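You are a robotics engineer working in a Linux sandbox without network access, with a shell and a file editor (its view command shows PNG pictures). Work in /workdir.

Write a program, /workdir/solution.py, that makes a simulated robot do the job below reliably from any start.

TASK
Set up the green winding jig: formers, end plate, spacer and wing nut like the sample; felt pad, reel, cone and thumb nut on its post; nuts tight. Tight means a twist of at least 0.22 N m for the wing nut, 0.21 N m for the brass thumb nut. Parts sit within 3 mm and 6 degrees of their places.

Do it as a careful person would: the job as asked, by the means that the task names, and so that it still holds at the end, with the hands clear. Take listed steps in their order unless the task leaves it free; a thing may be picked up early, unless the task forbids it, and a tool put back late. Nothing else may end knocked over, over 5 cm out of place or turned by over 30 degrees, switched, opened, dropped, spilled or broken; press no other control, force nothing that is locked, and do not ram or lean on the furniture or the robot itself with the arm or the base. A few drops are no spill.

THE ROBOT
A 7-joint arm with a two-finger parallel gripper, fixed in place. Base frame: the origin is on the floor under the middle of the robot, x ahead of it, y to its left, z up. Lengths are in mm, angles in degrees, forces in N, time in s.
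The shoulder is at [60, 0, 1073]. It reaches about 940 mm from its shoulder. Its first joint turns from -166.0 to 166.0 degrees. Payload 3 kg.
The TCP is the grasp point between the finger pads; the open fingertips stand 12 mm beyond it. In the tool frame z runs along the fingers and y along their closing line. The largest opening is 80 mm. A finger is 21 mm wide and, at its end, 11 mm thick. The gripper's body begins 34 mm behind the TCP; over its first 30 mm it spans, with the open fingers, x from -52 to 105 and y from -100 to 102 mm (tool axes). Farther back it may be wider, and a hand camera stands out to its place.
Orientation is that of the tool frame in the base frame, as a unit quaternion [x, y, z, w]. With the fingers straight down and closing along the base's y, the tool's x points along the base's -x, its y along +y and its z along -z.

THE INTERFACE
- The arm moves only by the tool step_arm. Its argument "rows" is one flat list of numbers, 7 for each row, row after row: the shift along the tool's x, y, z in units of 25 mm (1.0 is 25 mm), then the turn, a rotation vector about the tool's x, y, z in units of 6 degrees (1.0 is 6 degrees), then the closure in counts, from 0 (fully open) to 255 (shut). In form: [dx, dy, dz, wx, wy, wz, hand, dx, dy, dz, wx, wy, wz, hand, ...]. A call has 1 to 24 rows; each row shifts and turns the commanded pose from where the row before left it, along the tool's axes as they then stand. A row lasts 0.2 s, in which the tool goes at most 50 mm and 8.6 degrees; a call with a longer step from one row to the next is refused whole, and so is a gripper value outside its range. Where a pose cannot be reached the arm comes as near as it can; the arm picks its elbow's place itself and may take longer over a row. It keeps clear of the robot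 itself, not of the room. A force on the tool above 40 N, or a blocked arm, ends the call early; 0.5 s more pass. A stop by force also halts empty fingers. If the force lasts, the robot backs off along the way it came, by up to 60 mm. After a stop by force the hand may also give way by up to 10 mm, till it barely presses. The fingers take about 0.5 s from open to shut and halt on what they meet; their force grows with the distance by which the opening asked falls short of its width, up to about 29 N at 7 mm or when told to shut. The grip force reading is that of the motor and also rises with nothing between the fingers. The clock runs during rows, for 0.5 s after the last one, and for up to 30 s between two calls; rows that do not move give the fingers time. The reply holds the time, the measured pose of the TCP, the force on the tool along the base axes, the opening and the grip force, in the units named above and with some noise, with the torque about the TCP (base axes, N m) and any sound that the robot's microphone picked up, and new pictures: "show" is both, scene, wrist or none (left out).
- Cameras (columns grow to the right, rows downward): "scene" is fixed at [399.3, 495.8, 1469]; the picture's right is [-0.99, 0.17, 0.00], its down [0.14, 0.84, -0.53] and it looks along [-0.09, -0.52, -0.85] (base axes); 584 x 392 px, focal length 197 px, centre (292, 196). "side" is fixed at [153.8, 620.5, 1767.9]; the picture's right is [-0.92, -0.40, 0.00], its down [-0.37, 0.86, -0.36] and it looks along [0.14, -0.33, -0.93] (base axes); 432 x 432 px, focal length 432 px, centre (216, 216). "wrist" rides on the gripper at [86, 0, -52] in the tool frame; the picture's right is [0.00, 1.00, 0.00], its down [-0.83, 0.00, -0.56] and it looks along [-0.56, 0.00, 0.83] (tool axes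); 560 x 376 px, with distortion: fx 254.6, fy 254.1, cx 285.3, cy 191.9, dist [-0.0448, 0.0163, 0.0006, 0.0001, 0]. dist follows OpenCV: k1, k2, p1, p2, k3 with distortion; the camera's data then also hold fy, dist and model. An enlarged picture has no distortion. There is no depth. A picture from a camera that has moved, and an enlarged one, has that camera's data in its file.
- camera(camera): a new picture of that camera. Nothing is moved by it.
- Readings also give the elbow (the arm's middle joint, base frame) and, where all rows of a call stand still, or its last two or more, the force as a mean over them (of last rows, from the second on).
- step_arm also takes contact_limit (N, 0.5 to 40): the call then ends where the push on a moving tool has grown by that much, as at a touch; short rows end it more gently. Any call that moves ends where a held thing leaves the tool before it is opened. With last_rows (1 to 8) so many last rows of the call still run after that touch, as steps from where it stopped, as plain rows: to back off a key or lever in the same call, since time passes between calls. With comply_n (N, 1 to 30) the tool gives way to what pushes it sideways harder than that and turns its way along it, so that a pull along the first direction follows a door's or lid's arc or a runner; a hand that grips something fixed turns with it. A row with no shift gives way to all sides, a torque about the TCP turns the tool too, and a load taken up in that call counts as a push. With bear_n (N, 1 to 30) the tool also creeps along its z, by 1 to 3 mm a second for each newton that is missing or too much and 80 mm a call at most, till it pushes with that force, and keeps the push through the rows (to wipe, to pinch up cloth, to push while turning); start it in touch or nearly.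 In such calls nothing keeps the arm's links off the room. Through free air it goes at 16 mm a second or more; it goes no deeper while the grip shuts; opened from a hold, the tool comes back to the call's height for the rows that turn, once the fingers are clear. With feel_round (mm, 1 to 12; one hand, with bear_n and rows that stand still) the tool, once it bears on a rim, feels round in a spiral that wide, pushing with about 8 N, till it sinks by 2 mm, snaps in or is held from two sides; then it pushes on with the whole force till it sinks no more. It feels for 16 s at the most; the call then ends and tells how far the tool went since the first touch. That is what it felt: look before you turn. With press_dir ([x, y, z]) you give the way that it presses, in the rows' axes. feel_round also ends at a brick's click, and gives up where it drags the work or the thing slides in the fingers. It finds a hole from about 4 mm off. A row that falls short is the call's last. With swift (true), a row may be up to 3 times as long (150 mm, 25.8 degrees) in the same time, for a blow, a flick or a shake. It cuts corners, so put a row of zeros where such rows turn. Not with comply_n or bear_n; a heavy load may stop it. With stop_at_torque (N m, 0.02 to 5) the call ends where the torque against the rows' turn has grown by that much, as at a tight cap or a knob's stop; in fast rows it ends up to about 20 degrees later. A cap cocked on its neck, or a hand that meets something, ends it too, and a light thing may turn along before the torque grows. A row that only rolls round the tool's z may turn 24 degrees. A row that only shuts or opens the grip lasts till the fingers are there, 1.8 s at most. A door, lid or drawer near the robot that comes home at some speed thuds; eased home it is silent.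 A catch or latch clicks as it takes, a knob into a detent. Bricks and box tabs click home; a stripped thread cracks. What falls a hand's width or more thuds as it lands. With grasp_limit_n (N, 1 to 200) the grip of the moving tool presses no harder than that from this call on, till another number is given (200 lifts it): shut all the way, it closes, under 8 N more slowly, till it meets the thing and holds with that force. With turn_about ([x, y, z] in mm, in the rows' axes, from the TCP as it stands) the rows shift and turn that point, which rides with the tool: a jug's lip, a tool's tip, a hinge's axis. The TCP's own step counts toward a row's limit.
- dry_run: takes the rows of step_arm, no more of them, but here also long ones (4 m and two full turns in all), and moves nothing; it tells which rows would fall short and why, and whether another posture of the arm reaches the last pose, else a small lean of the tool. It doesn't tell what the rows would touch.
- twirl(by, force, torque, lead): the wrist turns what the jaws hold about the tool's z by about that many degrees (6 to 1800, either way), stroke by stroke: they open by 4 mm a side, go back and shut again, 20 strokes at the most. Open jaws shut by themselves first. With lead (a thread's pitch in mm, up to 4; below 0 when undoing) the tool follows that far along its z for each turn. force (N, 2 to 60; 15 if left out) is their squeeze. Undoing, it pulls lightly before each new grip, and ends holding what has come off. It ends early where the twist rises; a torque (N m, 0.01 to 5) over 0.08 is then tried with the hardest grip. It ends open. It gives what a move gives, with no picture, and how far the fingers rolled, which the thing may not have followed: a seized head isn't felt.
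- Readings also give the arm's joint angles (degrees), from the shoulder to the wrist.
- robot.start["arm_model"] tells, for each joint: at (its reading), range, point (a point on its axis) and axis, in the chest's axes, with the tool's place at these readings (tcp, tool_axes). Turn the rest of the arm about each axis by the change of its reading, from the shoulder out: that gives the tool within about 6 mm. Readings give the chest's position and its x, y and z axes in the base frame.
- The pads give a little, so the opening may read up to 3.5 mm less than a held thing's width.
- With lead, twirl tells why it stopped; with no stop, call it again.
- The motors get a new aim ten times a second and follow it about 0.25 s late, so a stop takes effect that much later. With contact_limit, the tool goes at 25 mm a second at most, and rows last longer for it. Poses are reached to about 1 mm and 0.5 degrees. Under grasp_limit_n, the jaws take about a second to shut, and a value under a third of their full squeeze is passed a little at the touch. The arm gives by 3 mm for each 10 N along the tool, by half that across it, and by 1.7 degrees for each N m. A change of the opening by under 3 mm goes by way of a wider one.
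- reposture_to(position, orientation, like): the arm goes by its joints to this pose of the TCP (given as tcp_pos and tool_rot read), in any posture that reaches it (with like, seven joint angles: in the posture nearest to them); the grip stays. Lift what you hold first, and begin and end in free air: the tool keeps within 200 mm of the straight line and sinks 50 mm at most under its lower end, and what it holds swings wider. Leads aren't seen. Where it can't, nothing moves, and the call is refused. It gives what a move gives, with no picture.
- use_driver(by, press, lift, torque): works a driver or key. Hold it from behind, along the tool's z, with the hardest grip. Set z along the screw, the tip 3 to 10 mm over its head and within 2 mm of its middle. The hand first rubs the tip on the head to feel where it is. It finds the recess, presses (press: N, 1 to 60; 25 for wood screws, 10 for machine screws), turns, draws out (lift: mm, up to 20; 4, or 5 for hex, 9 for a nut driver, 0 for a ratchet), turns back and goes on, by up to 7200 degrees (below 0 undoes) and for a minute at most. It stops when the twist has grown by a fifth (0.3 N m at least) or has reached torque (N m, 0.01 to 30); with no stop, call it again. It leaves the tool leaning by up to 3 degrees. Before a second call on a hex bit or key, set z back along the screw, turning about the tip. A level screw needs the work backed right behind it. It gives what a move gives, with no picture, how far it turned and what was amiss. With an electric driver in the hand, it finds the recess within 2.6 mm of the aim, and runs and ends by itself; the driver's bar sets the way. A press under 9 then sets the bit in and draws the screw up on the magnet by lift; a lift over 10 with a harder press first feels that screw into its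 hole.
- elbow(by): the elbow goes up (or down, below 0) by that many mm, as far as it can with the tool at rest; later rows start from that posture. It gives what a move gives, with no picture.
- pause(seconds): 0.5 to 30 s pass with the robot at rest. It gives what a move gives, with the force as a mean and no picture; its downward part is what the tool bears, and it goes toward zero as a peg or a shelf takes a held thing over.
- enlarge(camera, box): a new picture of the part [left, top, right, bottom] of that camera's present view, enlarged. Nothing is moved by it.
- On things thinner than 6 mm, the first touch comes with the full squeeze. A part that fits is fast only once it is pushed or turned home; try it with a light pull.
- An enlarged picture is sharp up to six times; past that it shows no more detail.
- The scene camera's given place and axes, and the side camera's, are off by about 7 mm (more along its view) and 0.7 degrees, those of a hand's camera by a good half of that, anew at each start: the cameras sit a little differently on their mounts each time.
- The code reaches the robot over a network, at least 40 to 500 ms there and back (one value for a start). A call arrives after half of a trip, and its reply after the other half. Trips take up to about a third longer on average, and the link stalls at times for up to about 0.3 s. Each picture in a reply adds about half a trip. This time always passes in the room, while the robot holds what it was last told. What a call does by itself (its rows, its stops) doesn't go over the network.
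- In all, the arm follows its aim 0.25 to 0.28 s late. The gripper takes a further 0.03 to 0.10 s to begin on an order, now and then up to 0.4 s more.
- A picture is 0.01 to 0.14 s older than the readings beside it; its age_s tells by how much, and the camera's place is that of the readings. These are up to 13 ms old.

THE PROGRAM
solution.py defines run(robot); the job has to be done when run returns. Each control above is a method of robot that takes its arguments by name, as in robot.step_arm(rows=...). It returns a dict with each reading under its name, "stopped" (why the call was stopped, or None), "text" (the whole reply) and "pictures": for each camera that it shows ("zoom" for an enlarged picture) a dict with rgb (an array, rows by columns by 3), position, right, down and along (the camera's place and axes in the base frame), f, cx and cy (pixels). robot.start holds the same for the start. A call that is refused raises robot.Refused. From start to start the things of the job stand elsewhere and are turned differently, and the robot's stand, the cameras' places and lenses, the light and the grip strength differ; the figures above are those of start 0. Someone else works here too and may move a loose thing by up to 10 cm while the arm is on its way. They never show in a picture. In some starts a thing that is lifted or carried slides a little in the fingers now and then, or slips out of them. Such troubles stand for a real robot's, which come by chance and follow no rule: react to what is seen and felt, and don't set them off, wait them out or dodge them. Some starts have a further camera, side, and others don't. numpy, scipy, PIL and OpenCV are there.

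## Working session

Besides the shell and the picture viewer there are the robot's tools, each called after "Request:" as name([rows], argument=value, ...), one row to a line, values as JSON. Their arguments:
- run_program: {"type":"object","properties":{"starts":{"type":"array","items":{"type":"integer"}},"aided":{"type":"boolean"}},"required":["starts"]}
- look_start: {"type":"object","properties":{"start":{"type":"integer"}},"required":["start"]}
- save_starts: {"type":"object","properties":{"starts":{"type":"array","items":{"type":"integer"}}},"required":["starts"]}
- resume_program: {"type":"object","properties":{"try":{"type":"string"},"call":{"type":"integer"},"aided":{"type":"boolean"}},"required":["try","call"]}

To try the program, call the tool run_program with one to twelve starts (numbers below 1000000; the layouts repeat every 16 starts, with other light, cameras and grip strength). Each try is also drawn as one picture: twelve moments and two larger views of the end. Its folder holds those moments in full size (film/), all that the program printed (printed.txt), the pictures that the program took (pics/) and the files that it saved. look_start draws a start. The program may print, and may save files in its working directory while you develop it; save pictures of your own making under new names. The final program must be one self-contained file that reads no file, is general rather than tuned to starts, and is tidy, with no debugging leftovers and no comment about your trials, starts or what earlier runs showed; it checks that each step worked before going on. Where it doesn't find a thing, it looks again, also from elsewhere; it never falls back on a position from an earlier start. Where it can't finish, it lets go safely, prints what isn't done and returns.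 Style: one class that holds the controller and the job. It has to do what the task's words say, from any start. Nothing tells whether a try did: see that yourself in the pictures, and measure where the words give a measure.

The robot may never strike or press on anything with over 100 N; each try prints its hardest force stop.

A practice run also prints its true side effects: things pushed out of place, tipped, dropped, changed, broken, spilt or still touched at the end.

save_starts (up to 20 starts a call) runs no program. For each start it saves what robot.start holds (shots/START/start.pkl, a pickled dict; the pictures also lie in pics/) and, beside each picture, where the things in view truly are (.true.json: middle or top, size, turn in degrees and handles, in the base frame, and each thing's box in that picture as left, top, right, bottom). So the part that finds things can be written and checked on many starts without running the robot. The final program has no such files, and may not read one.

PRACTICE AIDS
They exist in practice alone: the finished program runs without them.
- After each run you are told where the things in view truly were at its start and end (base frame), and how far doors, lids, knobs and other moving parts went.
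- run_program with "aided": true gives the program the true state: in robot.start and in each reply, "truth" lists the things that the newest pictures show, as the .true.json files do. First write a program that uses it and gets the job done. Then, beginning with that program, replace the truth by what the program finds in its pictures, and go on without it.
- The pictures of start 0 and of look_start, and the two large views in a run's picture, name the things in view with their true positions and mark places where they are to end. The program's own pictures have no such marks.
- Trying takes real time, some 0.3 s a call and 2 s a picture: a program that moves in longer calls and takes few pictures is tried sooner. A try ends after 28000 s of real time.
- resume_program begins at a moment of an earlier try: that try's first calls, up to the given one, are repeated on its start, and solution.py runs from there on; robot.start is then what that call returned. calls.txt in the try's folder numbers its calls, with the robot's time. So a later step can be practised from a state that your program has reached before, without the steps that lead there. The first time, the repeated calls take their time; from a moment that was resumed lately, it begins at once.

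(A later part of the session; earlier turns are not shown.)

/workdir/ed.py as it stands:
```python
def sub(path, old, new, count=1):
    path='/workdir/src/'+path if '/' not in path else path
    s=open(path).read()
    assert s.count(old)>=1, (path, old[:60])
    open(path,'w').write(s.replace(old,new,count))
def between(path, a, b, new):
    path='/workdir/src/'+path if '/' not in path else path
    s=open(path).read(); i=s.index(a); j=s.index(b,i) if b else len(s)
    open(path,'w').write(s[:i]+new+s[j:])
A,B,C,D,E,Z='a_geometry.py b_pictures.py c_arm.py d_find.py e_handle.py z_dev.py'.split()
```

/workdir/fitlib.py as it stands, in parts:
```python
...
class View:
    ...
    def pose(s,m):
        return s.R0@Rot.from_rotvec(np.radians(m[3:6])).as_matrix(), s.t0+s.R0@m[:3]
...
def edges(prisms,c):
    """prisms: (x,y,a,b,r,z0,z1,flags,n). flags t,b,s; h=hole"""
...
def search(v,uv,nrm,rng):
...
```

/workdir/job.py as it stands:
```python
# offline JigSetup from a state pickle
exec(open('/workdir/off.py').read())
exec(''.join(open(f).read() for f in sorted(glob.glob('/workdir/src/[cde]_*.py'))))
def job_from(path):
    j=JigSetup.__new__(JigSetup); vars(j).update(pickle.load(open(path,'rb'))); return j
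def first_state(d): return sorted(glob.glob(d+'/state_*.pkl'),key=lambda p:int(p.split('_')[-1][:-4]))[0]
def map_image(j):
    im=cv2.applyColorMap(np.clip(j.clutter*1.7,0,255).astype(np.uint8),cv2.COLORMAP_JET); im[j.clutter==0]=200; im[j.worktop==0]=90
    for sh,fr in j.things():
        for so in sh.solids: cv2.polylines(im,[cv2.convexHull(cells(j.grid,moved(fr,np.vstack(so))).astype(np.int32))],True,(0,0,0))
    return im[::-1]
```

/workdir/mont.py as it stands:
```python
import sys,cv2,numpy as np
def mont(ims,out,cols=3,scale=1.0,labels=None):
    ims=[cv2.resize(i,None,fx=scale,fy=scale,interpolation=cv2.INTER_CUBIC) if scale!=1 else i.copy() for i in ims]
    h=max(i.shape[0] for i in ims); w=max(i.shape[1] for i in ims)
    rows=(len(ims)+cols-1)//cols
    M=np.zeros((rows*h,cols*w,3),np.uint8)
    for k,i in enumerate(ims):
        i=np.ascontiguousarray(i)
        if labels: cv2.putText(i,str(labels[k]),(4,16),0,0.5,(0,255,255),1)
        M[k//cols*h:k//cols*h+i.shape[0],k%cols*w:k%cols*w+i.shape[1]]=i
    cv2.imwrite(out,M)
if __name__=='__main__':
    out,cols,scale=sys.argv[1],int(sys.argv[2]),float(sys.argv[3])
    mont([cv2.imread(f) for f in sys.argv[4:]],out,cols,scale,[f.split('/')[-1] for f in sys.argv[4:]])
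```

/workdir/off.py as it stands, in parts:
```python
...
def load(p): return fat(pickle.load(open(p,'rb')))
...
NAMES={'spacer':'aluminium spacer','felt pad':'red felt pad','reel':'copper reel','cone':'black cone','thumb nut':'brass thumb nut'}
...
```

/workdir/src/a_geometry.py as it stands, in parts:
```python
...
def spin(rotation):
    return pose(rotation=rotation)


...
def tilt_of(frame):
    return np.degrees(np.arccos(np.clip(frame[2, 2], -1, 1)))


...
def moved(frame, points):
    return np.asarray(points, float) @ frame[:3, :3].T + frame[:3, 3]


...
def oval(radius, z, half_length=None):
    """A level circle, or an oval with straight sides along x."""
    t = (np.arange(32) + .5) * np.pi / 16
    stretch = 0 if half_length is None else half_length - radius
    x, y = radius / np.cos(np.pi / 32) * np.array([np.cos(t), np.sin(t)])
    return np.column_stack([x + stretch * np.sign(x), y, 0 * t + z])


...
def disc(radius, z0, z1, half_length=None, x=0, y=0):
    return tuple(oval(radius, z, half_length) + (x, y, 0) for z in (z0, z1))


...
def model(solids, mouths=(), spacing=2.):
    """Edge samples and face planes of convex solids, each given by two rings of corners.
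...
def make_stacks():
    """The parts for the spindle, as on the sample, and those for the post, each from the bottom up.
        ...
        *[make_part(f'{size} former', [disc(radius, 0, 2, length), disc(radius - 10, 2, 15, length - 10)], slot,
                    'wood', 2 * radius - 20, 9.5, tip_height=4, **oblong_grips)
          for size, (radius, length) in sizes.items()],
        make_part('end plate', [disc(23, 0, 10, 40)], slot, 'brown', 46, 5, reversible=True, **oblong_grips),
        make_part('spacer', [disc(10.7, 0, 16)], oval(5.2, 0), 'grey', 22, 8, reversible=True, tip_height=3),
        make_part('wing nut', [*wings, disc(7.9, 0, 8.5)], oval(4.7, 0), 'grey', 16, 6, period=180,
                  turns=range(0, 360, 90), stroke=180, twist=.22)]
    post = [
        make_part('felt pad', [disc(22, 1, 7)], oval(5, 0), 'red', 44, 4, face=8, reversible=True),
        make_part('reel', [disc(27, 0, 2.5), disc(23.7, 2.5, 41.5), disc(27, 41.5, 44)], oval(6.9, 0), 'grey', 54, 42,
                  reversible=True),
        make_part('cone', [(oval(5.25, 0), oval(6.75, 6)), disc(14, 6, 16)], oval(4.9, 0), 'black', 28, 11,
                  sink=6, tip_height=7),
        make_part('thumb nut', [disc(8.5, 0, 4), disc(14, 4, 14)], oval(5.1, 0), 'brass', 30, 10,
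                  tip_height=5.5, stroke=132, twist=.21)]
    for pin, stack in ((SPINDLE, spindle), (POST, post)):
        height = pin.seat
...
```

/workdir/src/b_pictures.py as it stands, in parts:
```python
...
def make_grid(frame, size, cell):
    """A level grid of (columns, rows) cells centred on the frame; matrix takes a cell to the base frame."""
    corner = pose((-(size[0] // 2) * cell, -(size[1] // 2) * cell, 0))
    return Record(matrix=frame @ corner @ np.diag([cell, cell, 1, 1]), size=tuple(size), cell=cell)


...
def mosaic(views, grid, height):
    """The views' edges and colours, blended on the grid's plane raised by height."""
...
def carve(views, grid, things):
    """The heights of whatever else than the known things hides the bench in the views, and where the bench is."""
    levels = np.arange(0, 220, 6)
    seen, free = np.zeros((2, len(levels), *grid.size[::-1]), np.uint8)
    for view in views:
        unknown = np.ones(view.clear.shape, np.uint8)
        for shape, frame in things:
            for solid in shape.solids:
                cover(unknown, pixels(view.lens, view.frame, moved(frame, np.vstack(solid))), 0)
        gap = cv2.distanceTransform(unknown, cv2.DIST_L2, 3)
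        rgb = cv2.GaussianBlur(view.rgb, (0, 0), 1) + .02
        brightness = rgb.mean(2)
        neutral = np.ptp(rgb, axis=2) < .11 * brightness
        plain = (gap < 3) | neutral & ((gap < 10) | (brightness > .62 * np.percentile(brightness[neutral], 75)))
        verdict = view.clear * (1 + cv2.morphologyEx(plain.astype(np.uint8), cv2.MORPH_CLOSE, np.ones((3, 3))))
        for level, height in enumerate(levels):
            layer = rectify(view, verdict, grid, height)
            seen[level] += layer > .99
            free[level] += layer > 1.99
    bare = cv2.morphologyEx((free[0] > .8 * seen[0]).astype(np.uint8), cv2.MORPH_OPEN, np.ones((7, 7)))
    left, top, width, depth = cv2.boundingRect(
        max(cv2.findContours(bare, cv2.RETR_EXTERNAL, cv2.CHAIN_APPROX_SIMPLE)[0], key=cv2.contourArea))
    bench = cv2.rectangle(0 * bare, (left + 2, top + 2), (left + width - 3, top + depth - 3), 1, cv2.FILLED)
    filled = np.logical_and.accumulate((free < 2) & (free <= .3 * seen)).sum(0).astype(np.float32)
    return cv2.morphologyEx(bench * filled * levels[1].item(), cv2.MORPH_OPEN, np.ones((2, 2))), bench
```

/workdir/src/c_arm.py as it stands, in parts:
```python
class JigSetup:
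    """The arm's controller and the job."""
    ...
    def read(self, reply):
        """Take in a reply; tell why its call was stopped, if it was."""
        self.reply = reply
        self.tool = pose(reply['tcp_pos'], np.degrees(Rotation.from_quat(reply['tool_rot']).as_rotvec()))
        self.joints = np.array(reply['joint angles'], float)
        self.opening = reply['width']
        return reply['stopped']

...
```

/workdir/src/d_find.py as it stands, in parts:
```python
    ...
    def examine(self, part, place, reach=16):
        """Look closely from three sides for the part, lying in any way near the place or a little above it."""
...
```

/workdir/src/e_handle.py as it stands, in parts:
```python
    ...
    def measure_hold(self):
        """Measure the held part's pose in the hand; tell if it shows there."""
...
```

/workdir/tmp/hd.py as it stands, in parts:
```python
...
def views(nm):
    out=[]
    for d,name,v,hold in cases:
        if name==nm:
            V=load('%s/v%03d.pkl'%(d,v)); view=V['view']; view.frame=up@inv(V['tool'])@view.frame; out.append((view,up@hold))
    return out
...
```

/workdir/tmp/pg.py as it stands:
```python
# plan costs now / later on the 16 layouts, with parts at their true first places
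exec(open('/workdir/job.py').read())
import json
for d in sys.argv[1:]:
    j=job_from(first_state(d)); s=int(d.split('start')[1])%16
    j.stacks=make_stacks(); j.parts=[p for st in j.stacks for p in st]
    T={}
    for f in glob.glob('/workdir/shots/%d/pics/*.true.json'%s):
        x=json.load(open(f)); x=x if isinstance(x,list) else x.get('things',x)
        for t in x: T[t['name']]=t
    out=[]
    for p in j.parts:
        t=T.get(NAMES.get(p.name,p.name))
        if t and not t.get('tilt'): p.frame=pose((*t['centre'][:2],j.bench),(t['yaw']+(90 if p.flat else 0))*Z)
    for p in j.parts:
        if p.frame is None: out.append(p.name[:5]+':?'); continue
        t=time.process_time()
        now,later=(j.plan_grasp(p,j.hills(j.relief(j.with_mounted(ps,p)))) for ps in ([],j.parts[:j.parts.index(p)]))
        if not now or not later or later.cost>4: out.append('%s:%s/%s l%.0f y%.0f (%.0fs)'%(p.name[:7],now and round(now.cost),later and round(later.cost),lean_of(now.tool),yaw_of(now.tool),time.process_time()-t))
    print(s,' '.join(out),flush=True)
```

```bash
cd /workdir && ls -la src src_v2; grep -c "wrist_of" src/*.py; grep -n "keep=" src/d_find.py; grep -n "2 \* radius" src/d_find.py; grep -n "def route" src/d_find.py; cat tmp/xdrop.py | head -5; grep -n "corners = np" src/a_geometry.py; cat sm.py | head -3
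```

```text
src:
total 100
drwxr-xr-x  2 agent agent  4096 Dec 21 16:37 .
drwxr-xr-x 11 agent agent  4096 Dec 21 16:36 ..
-rw-r--r--  1 agent agent 13810 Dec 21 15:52 a_geometry.py
-rw-r--r--  1 agent agent 16756 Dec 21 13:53 b_pictures.py
-rw-r--r--  1 agent agent  9479 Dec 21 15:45 c_arm.py
-rw-r--r--  1 agent agent 17790 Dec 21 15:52 d_find.py
-rw-r--r--  1 agent agent 15960 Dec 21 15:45 e_handle.py
-rw-r--r--  1 agent agent  4951 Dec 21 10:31 z_dev.py

src_v2:
total 8
drwxr-xr-x  2 agent agent 4096 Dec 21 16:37 .
drwxr-xr-x 11 agent agent 4096 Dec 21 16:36 ..
src/a_geometry.py:2
src/b_pictures.py:0
src/c_arm.py:1
src/d_find.py:0
src/e_handle.py:0
src/z_dev.py:0
91:                            reach, np.arange(-2, 60, 2 * cell), cell, keep=3 + 2 * len(tilts))
113:        guesses = sweep(part.shape, views, guesses, reach, cell=.8, screens=screens, keep=2)
95:            if best.support > .8 and best.evidence > 2 * radius:
101:        if (supports[-2] > .55 and best.evidence > 2 * radius and self.is_possible(part, best.frame)
262:        size = int(2 * radius / self.grid.cell)
260:    def route(self, start, end, radius):

import random as _random
_NAMES={'spacer':'aluminium spacer','felt pad':'red felt pad','reel':'copper reel','cone':'black cone','thumb nut':'brass thumb nut'}
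_dropped = set(); _rng = [None]; _armed = [False]
_put = JigSetup.put_on_pin; _send3 = JigSetup.send; _carry = JigSetup.carry; _find = JigSetup.find
132:    corners = np.vstack([np.vstack(solid) for solid in solids] + [rim for rim, _ in mouths])
# compact story of a run
import re,sys
for d in sys.argv[1:]:
```

```bash
cd /workdir && cp src/*.py src_v2/ && cat > fd.py <<'EOF'
import re,sys
for d in sys.argv[1:]:
    out=[]; cur=None
    for l in open(d+'/log.txt'):
        s=l.strip()
        if s.startswith('FORCED'):
            m=re.match(r'FORCED (.*) <.*jig \[(.*), (.*), (.*)\]',s); out.append('\n  %s@(%.0f %.0f %.0f)'%(m[1],*map(float,m.groups()[1:])))
        elif 'left the tool' in s and s.startswith('STOPTEXT'): out.append('D')
        elif s.startswith('STILLHELD'): out.append('HELD')
        elif s.startswith('FOUND'):
            m=re.search(r'(False|<.*?>) TRUE (.*) calls (\d+)',s)
            t=re.search(r"\], (\S+), (\S+), 'jig', '\[(.*), (.*), (.*)\]'",m[2])
            out.append('[%s true %s n%s]'%('NOTFOUND' if m[1]=='False' else m[1].split()[-1][:-1], t and 't%s (%.0f %.0f %.0f)'%(t[2],*map(float,t.groups()[2:])),m[3]))
        elif s.startswith('< pick_up'): out.append('p' if 'True' in s else 'P!')
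        elif s.startswith('< plan_grasp None'): out.append('nograsp')
        elif s.startswith('< set_down'): out.append('s')
        elif s.startswith('< examine ') and out and out[-1] in('p',): out.append('x(%s)'%s.split()[2][0])
        elif s.startswith('< install'): out.append('OK' if 'True' in s else 'FAILED')
        elif 'passed its limit' in s and s.startswith('STOP'): out.append('FORCE')
    txt=' '.join(out); txt=re.sub(r'(nograsp P! )+','nograsp* ',txt); txt=re.sub(r'(p x\(T\) s )+',lambda m:'ps*%d '%(len(m[0])//9),txt); txt=re.sub(r'(P! ){2,}',lambda m:'P!*%d '%(len(m[0])//3),txt)
    print(d.split('start')[1],txt)
EOF
cat > nf.py <<'EOF'
# for each FOUND with a failure: examine calls near the truth and their best fits
import re,sys,numpy as np
for d in sys.argv[1:]:
    L=open(d+'/log.txt').read().split('\n')
    for i,l in enumerate(L):
        if l.strip().startswith('FOUND') and (' False ' in l or int(l.split()[-1])>60):
            m=re.search(r'TRUE \(\[(.*?)\], (\S+), (\S+),',l)
            if not m: continue
            T=np.array(eval(m[1])); j=i
            while '> find' not in L[j]: j-=1
            print(d.split('start')[1],l.strip()[:30],T,'tilt',m[3]); n=0; shown=0
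            for k in range(j,i):
                if '> examine ' in L[k]:
                    n+=1; P=np.array(eval(re.search(r'\[.*\]',L[k])[0]))
                    e=k
                    while '< examine ' not in L[e]: e+=1
                    F=[(float(re.search(r'evidence=([-\d.]+)',x)[1]),re.search(r'<.*> support=\S+',x)[0]) for x in L[k:e] if '= fit' in x and x.count('view')>1]
                    if np.hypot(*(P-T)[:2])<70 and F and shown<3:
                        shown+=1; print('    exam',n,(P-T).round(),re.search(r'view\d+',''.join(L[k:e]))[0],max(F),[x.split()[2] for x in L[k:e+1] if 'has_colour' in x],L[e].split()[2])
EOF
cat > ex_cases.py <<'EOF'
exec(open('/workdir/off.py').read())
import re
cases=[]
for d in sorted(sum([glob.glob('/workdir/runs/%s_start*'%r) for r in sys.argv[1:]],[])):
    L=open(d+'/log.txt').read().split('\n')
    states=sorted(glob.glob(d+'/state_*.pkl'),key=lambda p:int(p[:-4].split('_')[-1]))
    n=0
    for i,l in enumerate(L):
        m=re.match(r'\s*#(\d+)',l)
        if m: n=int(m[1])
        m=re.match(r'\s*> examine (.*) (\[.*\]) ?(?:reach=)?(\d+)?',l)
        if m:
            st=[p for p in states if int(p[:-4].split('_')[-1])<=n]
            if not st: continue
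            e=i
            while '< examine ' not in L[e]: e+=1
            vs=[int(x) for x in re.findall(r'view(\d+)',[x for x in L[i:e] if '< view_round' in x][0])]
            if len(vs)<2: continue
            T=pickle.load(open('%s/v%03d.pkl'%(d,vs[-1]),'rb'))['truth'].get(NAMES.get(m[1],m[1]))
            if T is None:
                f=[x for x in L[e:] if x.strip().startswith('FOUND')][0]
                t=re.search(r'TRUE \((\[.*?\]), (\S+), (\S+),',f); T=dict(centre=eval(t[1]),yaw=eval(t[2]),tilt=eval(t[3]))
            cases.append(dict(d=d,name=m[1],place=np.array(eval(m[2])),reach=int(m[3] or 16),views=vs,state=st[-1],T=T,old='True' in L[e]))
pickle.dump(cases,open('/workdir/tmp/ex_cases.pkl','wb'))
near=[c for c in cases if np.abs(c['place']-c['T']['centre'])[:2].max()<c['reach']+3 and -4<c['T']['centre'][2]-c['place'][2]<62]
print(len(cases),len(near),sum(c['old'] for c in near))
EOF
cat > ex_bench.py <<'EOF'
exec(open('/workdir/job.py').read())
cases=pickle.load(open('/workdir/tmp/ex_cases.pkl','rb'))
k,K=int(sys.argv[1]),int(sys.argv[2]); mode=sys.argv[3]
fresh={p.name:p for s in make_stacks() for p in s}
def is_near(c): return np.abs(c['place']-c['T']['centre'])[:2].max()<c['reach']+3 and -4<c['T']['centre'][2]-c['place'][2]<62
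seen=set(); sel=[]
for c in cases:
    key=(c['d'],c['name'],tuple(np.round(c['place']/25)),tuple(np.round(np.array(c['T']['centre'])/3)))
    if key in seen: continue
    seen.add(key)
    if is_near(c)==(mode=='near'): sel.append(c)
_fit=fit; LOG=[]
def fit(*a,**kw):
    r=_fit(*a,**kw); LOG.append((len(a[2]),r)); return r
for c in sel[k::K]:
    j=job_from(c['state'])
    for p in j.parts: p.shape=fresh[p.name].shape; p.colour=fresh[p.name].colour
    part=[p for p in j.parts if p.name==c['name']][0]; part.frame=None
    vs=[]
    for v in c['views']:
        V=load('%s/v%03d.pkl'%(c['d'],v)); V['view'].rgb=V['view'].rgb/V['white']; vs.append(V['view'])
    j.view_round=lambda *a: vs; LOG.clear(); t=time.process_time()
    r=j.examine(part,c['place'],c['reach'])
    T=c['T']; b=max([f for n,f in LOG if n>1],key=lambda f:f.evidence,default=None)
    err=r and norm(moved(part.frame,part.shape.middle)-T['centre']); tl=r and tilt_of(part.frame); tt=T.get('tilt') or 0
    ok=r and err<3.5 and (abs(tl-tt)<5 or part.reversible and abs(180-tl-tt)<5)
    tag='ok' if ok else 'WRONG' if r else 'MISS' if mode=='near' else 'none'
    print(tag,c['d'][-2:],c['name'],'v%d'%c['views'][0],'true t%s z%.0f'%(tt,T['centre'][2]-760),'err %.1f t%.0f'%(err,tl) if r else '','s%.2f e/r %.1f'%(b.support,b.evidence/part.shape.radius) if b else '',[round(float(f.support),2) for n,f in LOG if n==1],'cpu %.0f'%(time.process_time()-t),flush=True)
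EOF
cat > hb.py <<'EOF'
exec(open('/workdir/job.py').read())
import re
name='felt pad'; part=[p for s in make_stacks() for p in s if p.name==name][0]
old=part.shape; new=model([disc(22.25,1,7)],[(oval(5,8),Z),(oval(5,0),-Z)],spacing=2.5)
for d in sorted(glob.glob('runs/031_start*')):
    L=open(d+'/log.txt').read().split('\n'); cur=None
    for i,l in enumerate(L):
        m=re.search(r'> pick_up (.*) $',l)
        if m: cur=m[1]
        if '> measure_hold' in l and cur==name:
            n=int(re.search(r'view(\d+)',next(x for x in L[i:] if '= fit' in x))[1]); V=load('%s/v%03d.pkl'%(d,n)); t=V['truth'].get(NAMES.get(name,name))
            out=[]
            for sh in (old,new):
                part.shape=sh; V=load('%s/v%03d.pkl'%(d,n))
                j=JigSetup.__new__(JigSetup); j.tool=V['tool']; j.picture=lambda *a: V['view']
                j.held=Record(part=part,hold=pose((0,0,13.5))@spin(180*X)); r=j.measure_hold()
                e=moved(inv(j.tool),t['centre'])-moved(j.held.hold,sh.middle); out.append('%s %s t%.0f'%(r,np.round(e,1),180-tilt_of(j.held.hold)))
            print(d[-2:],t['tilt'],*out,sep=' | ')
EOF
python3 hb.py; head -c 600 shots/2/pics/000_scene.true.json; echo; (python3 tmp/pg.py runs/025_start{0,2,4,9,10,14,15} > tmp/n0.txt & python3 tmp/pg.py runs/030_start* > tmp/n1.txt; wait; cat tmp/n0.txt tmp/n1.txt)
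```

```text
48 | 0 | True [-0.7 -0.8  2.1] t0 | True [ 0.1 -0.8  1.5] t0
48 | 0 | True [-0.7 -1.3  0.8] t0 | True [ 0.2 -1.3  0.2] t0
49 | 0 | True [-0.8 -0.5  1.4] t0 | True [ 0.1 -0.5  0.8] t0
50 | 0 | True [-0.9 -0.1  1.1] t0 | True [-0.1 -0.1  0.6] t0
52 | 1 | True [-1.1  1.   0.5] t0 | True [-0.2  1.  -0.2] t0
55 | 176 | True [ 0.7 -0.   0.4] t5 | True [ 1.5 -0.1 -0. ] t5
61 | 0 | True [0.6 0.2 1.5] t0 | True [1.4 0.2 0.8] t0
62 | 5 | True [ 0.5 -0.1  0.5] t10 | True [ 1.4 -0.1 -0. ] t10
{"time_s": 0.0, "things": [{"name": "largest former", "centre": [701.0, -307.0, 767.0], "size": [76.0, 116.0, 15.0], "yaw": -93.0, "tilt": 0, "foot_top_z": [760.0, 775.0], "box": [127, 177, 162, 195]}, {"name": "large former", "centre": [825.0, -70.0, 767.0], "size": [68.0, 106.0, 15.0], "yaw": -59.0, "tilt": 0, "foot_top_z": [760.0, 775.0], "box": [74, 238, 114, 268]}, {"name": "small former", "centre": [692.0, -468.0, 767.0], "size": [60.0, 96.0, 15.0], "yaw": 180.0, "tilt": 0, "foot_top_z": [760.0, 775.0], "box": [140, 148, 158, 165]}, {"name": "smallest former", "centre": [689.0, -166.0, 7
0 cone:? thumb:?
2 end pla:8/10 l0 y-48 (1s) felt pa:15/15 l48 y9 (30s) reel:5/5 l-20 y158 (12s) cone:? thumb n:15/38 l-10 y-24 (5s)
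4 cone:4/9 l0 y-146 (2s) thumb:?
9 end pla:6/8 l0 y-71 (1s) spacer:6/6 l10 y178 (2s) wing nu:6/6 l20 y-8 (1s) felt pa:5/5 l-10 y-173 (9s) cone:5/12 l0 y-153 (2s) thumb:?
10 spacer:3/6 l0 y-106 (2s) reel:5/5 l-10 y-87 (10s) cone:10/35 l-10 y15 (4s)
14 end pla:4/8 l0 y170 (1s) reel:5/5 l-20 y106 (9s) cone:3/8 l0 y-38 (1s) thumb n:28/30 l0 y97 (3s)
15 largest:8/8 l20 y174 (1s) spacer:6/8 l-10 y-4 (2s) wing nu:7/7 l-10 y-159 (1s) felt pa:8/8 l-20 y-27 (2s) cone:32/72 l-33 y-174 (4s) thumb:?
1 small f:5/5 l-10 y-119 (2s) smalles:6/6 l0 y-78 (1s) wing nu:4/4 l0 y13 (0s) felt pa:7/7 l40 y-109 (3s) cone:2/4 l0 y-122 (1s) thumb n:27/27 l0 y-144 (3s)
3 wing nu:5/7 l0 y45 (0s) reel:5/5 l-10 y-145 (9s) cone:3/7 l0 y-139 (1s) thumb n:3/7 l0 y-43 (1s)
5 small f:9/9 l40 y-106 (1s) wing nu:3/8 l0 y-131 (0s) cone:4/7 l0 y68 (1s)
6 small f:5/5 l20 y-100 (1s) felt pa:5/5 l0 y179 (1s) reel:5/5 l0 y-150 (1s) thumb n:6/13 l0 y42 (2s)
7 end pla:6/6 l0 y-57 (1s) wing nu:5/5 l0 y87 (0s) thumb n:8/11 l0 y-51 (4s)
8 cone:1/4 l0 y-84 (1s)
11 wing nu:5/5 l-10 y-177 (0s) thumb n:3/7 l0 y25 (1s)
12 largest:6/6 l20 y-94 (1s) small f:7/7 l-10 y-93 (4s) smalles:6/6 l20 y-96 (1s) wing nu:36/36 l56 y-48 (1s) reel:39/39 l56 y-48 (15s)
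```

```bash
cd /workdir && sed -i "s/disc(22, 1, 7)/disc(22.15, 1, 7)/" src/a_geometry.py && for x in "030_start44 wing" "030_start44 reel" "025_start14 thumb" "030_start33 thumb" "025_start15 cone"; do set -- $x; echo == $x; grep -A16 "> pick_up $2" runs/$1/log.txt | grep "plan_grasp {\|< lower" | cut -c1-190 | head -6; done; cat > tmp/mp.py <<'EOF'
exec(open('/workdir/job.py').read())
ims=[map_image(job_from(first_state(d))) for d in sys.argv[1:]]
cv2.imwrite('tmp/vv.png',np.vstack([np.hstack(ims[i:i+2]) for i in range(0,len(ims),2)]))
EOF
python3 tmp/mp.py runs/030_start44 runs/025_start14 runs/030_start33 runs/025_start15; python3 - <<'EOF'
import json,glob
for s,n in ((12,'wing nut'),(12,'copper reel'),(14,'brass thumb nut'),(1,'brass thumb nut'),(15,'black cone')):
    for f in glob.glob('/workdir/shots/%d/pics/*.true.json'%s):
        for t in json.load(open(f))['things']:
            if t['name']==n: r=t
    print(s,r)
EOF
```

```text
== 030_start44 wing
         < plan_grasp {tool=<518.9 534.9 777.7 y-48.4 t40.0> hold=<-7.7 -0.0 16.3 y0.0 t40.0> span=15.80 opening=29.80 cost=53.88} cpu 0.4 real 724
         < plan_grasp {tool=<527.6 523.0 775.4 y-49.0 t10.0> hold=<3.2 0.0 15.9 y180.0 t10.0> span=15.80 opening=29.80 cost=66.30} cpu 0.5 real 771
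         < plan_grasp {tool=<357.6 633.0 773.7 y-48.3 t0.0> hold=<-0.0 0.0 13.5 y180.0 t0.0> span=15.80 opening=29.80 cost=0.00} cpu 0.1 real 808
== 030_start44 reel
         < plan_grasp {tool=<603.4 530.2 805.2 y-60.3 t30.0> hold=<-27.0 0.0 36.4 y116.6 t30.0> span=54.23 opening=68.23 cost=49.86} cpu 5.1 real 1057
         < plan_grasp {tool=<358.0 632.1 802.2 y-0.4 t0.0> hold=<-0.0 0.0 42.0 y-0.0 t0.0> span=54.00 opening=68.00 cost=0.00} cpu 0.4 real 1106
== 025_start14 thumb
         < plan_grasp {tool=<648.5 -437.7 786.7 y89.7 t0.0> hold=<0.0 0.0 17.5 y90.0 t0.0> span=29.20 opening=43.20 cost=3.31} cpu 0.4 real 137
         < plan_grasp {tool=<423.2 -561.9 777.8 y32.5 t0.0> hold=<0.0 0.0 17.5 y30.0 t0.0> span=29.33 opening=43.33 cost=0.00} cpu 0.2 real 676
== 030_start33 thumb
         < plan_grasp {tool=<402.5 538.5 777.1 y-167.5 t0.0> hold=<-6.0 0.0 17.5 y60.0 t0.0> span=29.33 opening=43.33 cost=11.13} cpu 2.3 real 198
         < plan_grasp {tool=<619.4 331.7 777.1 y2.2 t0.0> hold=<-0.0 -0.0 17.5 y0.0 t0.0> span=29.20 opening=43.20 cost=0.00} cpu 0.2 real 1034
== 025_start15 cone
         < plan_grasp {tool=<581.3 151.2 793.8 y178.6 t20.0> hold=<2.2 0.0 22.5 y180.0 t20.0> span=28.00 opening=42.00 cost=7.78} cpu 1.5 real 261
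         < plan_grasp {tool=<672.8 -119.0 778.8 y0.8 t0.0> hold=<-0.0 -0.0 19.0 y-0.0 t0.0> span=28.00 opening=42.00 cost=0.00} cpu 0.2 real 808
12 {'name': 'wing nut', 'centre': [523.0, 532.0, 768.0], 'size': [37.0, 17.0, 17.0], 'yaw': 132.0, 'tilt': 0, 'foot_top_z': [760.0, 777.0]}
12 {'name': 'copper reel', 'centre': [602.0, 535.0, 782.0], 'size': [54.0, 54.0, 44.0], 'yaw': 12.0, 'tilt': 0, 'foot_top_z': [760.0, 804.0], 'box': [347, 187, 362, 202]}
14 {'name': 'brass thumb nut', 'centre': [650.0, -437.0, 777.0], 'size': [30.0, 30.0, 14.0], 'yaw': -128.0, 'tilt': 0, 'foot_top_z': [770.0, 784.0], 'box': [421, 177, 432, 187]}
1 {'name': 'brass thumb nut', 'centre': [408.0, 540.0, 767.0], 'size': [30.0, 30.0, 14.0], 'yaw': 96.0, 'tilt': 0, 'foot_top_z': [760.0, 774.0], 'box': [283, 296, 295, 309]}
15 {'name': 'black cone', 'centre': [588.0, 151.0, 780.0], 'size': [28.0, 28.0, 16.0], 'yaw': 6.0, 'tilt': 0, 'foot_top_z': [772.0, 788.0], 'box': [314, 307, 325, 320]}
```

View /workdir/tmp/vv.png

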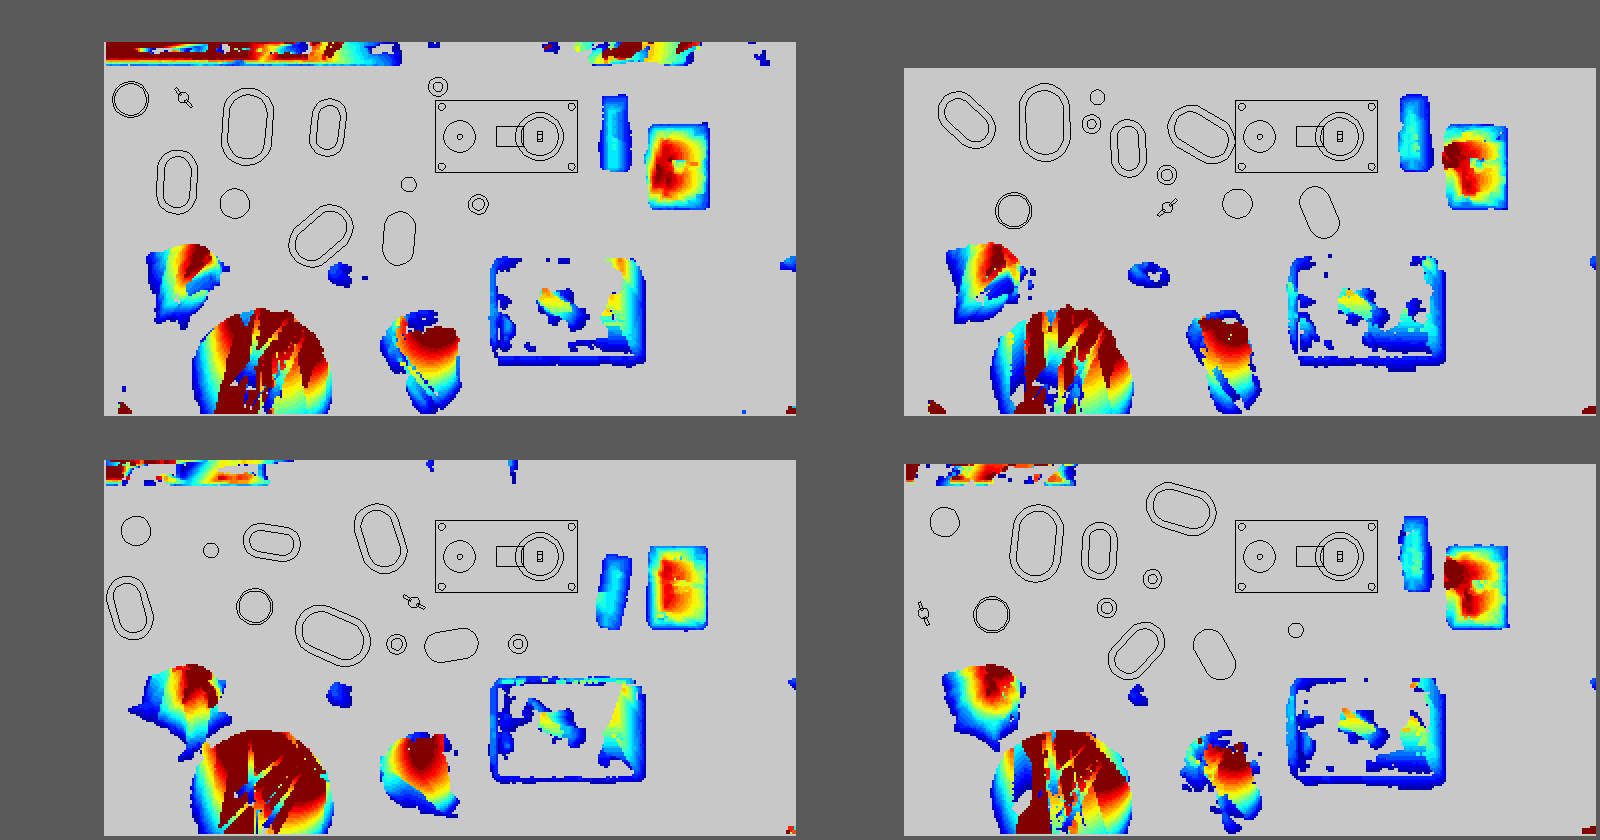

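```bash
cd /workdir && cat > tmp/e53.py <<'EOF'
from ed import *
between(B, "    bench = cv2.rectangle(0 * bare", "    filled = ", '''    straight = -mosaic(views, grid, 0).edges.real.mean(1)
    front = len(straight) - 1 - straight[::-1][:len(straight) // 4].argmax()
    bench = cv2.rectangle(0 * bare, (left + 2, top + 2), (left + width - 3, int(front) - 2), 1, cv2.FILLED)
''')
sub(B, "left, top, width, depth = cv2.boundingRect(", "left, top, width, _ = cv2.boundingRect(")
EOF
PYTHONPATH=. python3 tmp/e53.py && cat > cv.py <<'EOF'
# carve again offline
exec(open('/workdir/job.py').read())
import re
def recarve(d):
    j=job_from(first_state(d)); L=open(d+'/log.txt').read()
    a=L.index('> survey'); m=re.search(r'< survey \[view(\d+).*\.\.(\d+)\]',L[a:]); views=[]
    for n in range(int(m[1]),int(m[1])+int(m[2])):
        v=load('%s/v%03d.pkl'%(d,n))['view']; v.frame=v.frame@j.mount; v.rgb=v.rgb/j.white; views.append(v)
    coarse = make_grid(j.jig @ pose((-160, -110, 0)), (400, 210), 3)
    s=-mosaic(views,coarse,0).edges.real.mean(1)[158:]; k=s.argmax(); t=s.copy(); t[max(0,k-3):k+4]=0
    print(d[-11:],'edge y',(158+k-105)*3-110,'%.2f next %.2f'%(s[k],t.max()),flush=True)
    return j,views,coarse
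if __name__=='__main__':
    for d in sys.argv[1:]: recarve(d)
EOF
(python3 cv.py runs/025_start* runs/031_start{48,49,50,52} > tmp/n0.txt & python3 cv.py runs/030_start* runs/031_start{55,57,61,62} > tmp/n1.txt; wait; cat tmp/n0.txt tmp/n1.txt)
```

```text
/025_start0 edge y 100 0.87 next 0.26
025_start10 edge y 100 0.81 next 0.26
025_start14 edge y 100 0.79 next 0.25
025_start15 edge y 100 0.82 next 0.27
/025_start2 edge y 100 0.86 next 0.28
/025_start4 edge y 100 0.87 next 0.20
/025_start9 edge y 100 0.85 next 0.22
030_start33 edge y 100 0.85 next 0.22
030_start35 edge y 100 0.86 next 0.26
030_start37 edge y 100 0.78 next 0.16
030_start38 edge y 100 0.85 next 0.27
030_start39 edge y 100 0.86 next 0.24
030_start40 edge y 100 0.85 next 0.34
030_start43 edge y 100 0.86 next 0.26
030_start44 edge y 100 0.86 next 0.19Traceback (most recent call last):
  File "/workdir/cv.py", line 14, in <module>
    for d in sys.argv[1:]: recarve(d)
                           ~~~~~~~^^^
  File "/workdir/cv.py", line 5, in recarve
    j=job_from(first_state(d)); L=open(d+'/log.txt').read()
               ~~~~~~~~~~~^^^
  File "<string>", line 6, in first_state
IndexError: list index out of range
Traceback (most recent call last):
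  File "/workdir/cv.py", line 14, in <module>
    for d in sys.argv[1:]: recarve(d)
                           ~~~~~~~^^^
  File "/workdir/cv.py", line 5, in recarve
    j=job_from(first_state(d)); L=open(d+'/log.txt').read()
               ~~~~~~~~~~~^^^
  File "<string>", line 6, in first_state
IndexError: list index out of range
```

```bash
cd /workdir && ls && wc -l src/*.py && cat build.sh && ls runs | tail -30
```

```text
__pycache__
arm.py
build.sh
ctx.py
cv.py
devlib.py
ed.py
ex_bench.py
ex_cases.py
fd.py
final.py
fitlib.py
hb.py
jigfit.py
jigfit2.py
job.py
lg.sh
mont.py
nf.py
off.py
partfit.py
pics
runs
sh.sh
shots
sm.py
solution.py
src
src_v1
src_v2
start0
tmp
tw.py
vv.py
  307 src/a_geometry.py
  310 src/b_pictures.py
  182 src/c_arm.py
  290 src/d_find.py
  315 src/e_handle.py
   84 src/z_dev.py
 1488 total
#!/bin/sh
cd /workdir
cat src/[a-e]_*.py > final.py
if [ "$1" = final ]; then cp final.py solution.py; else cat final.py src/z_dev.py $1 > solution.py; fi
python3 -m py_compile solution.py && wc -l final.py
025_start9
026_start14
027_start14
028_start14
029_start0
030_start33
030_start35
030_start37
030_start38
030_start39
030_start40
030_start43
030_start44
031_start48
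031_start49
031_start50
031_start52
031_start55
031_start57
031_start61
031_start62
032_start64
032_start65
032_start66
032_start68
032_start71
032_start73
032_start77
032_start78
033_start0
```

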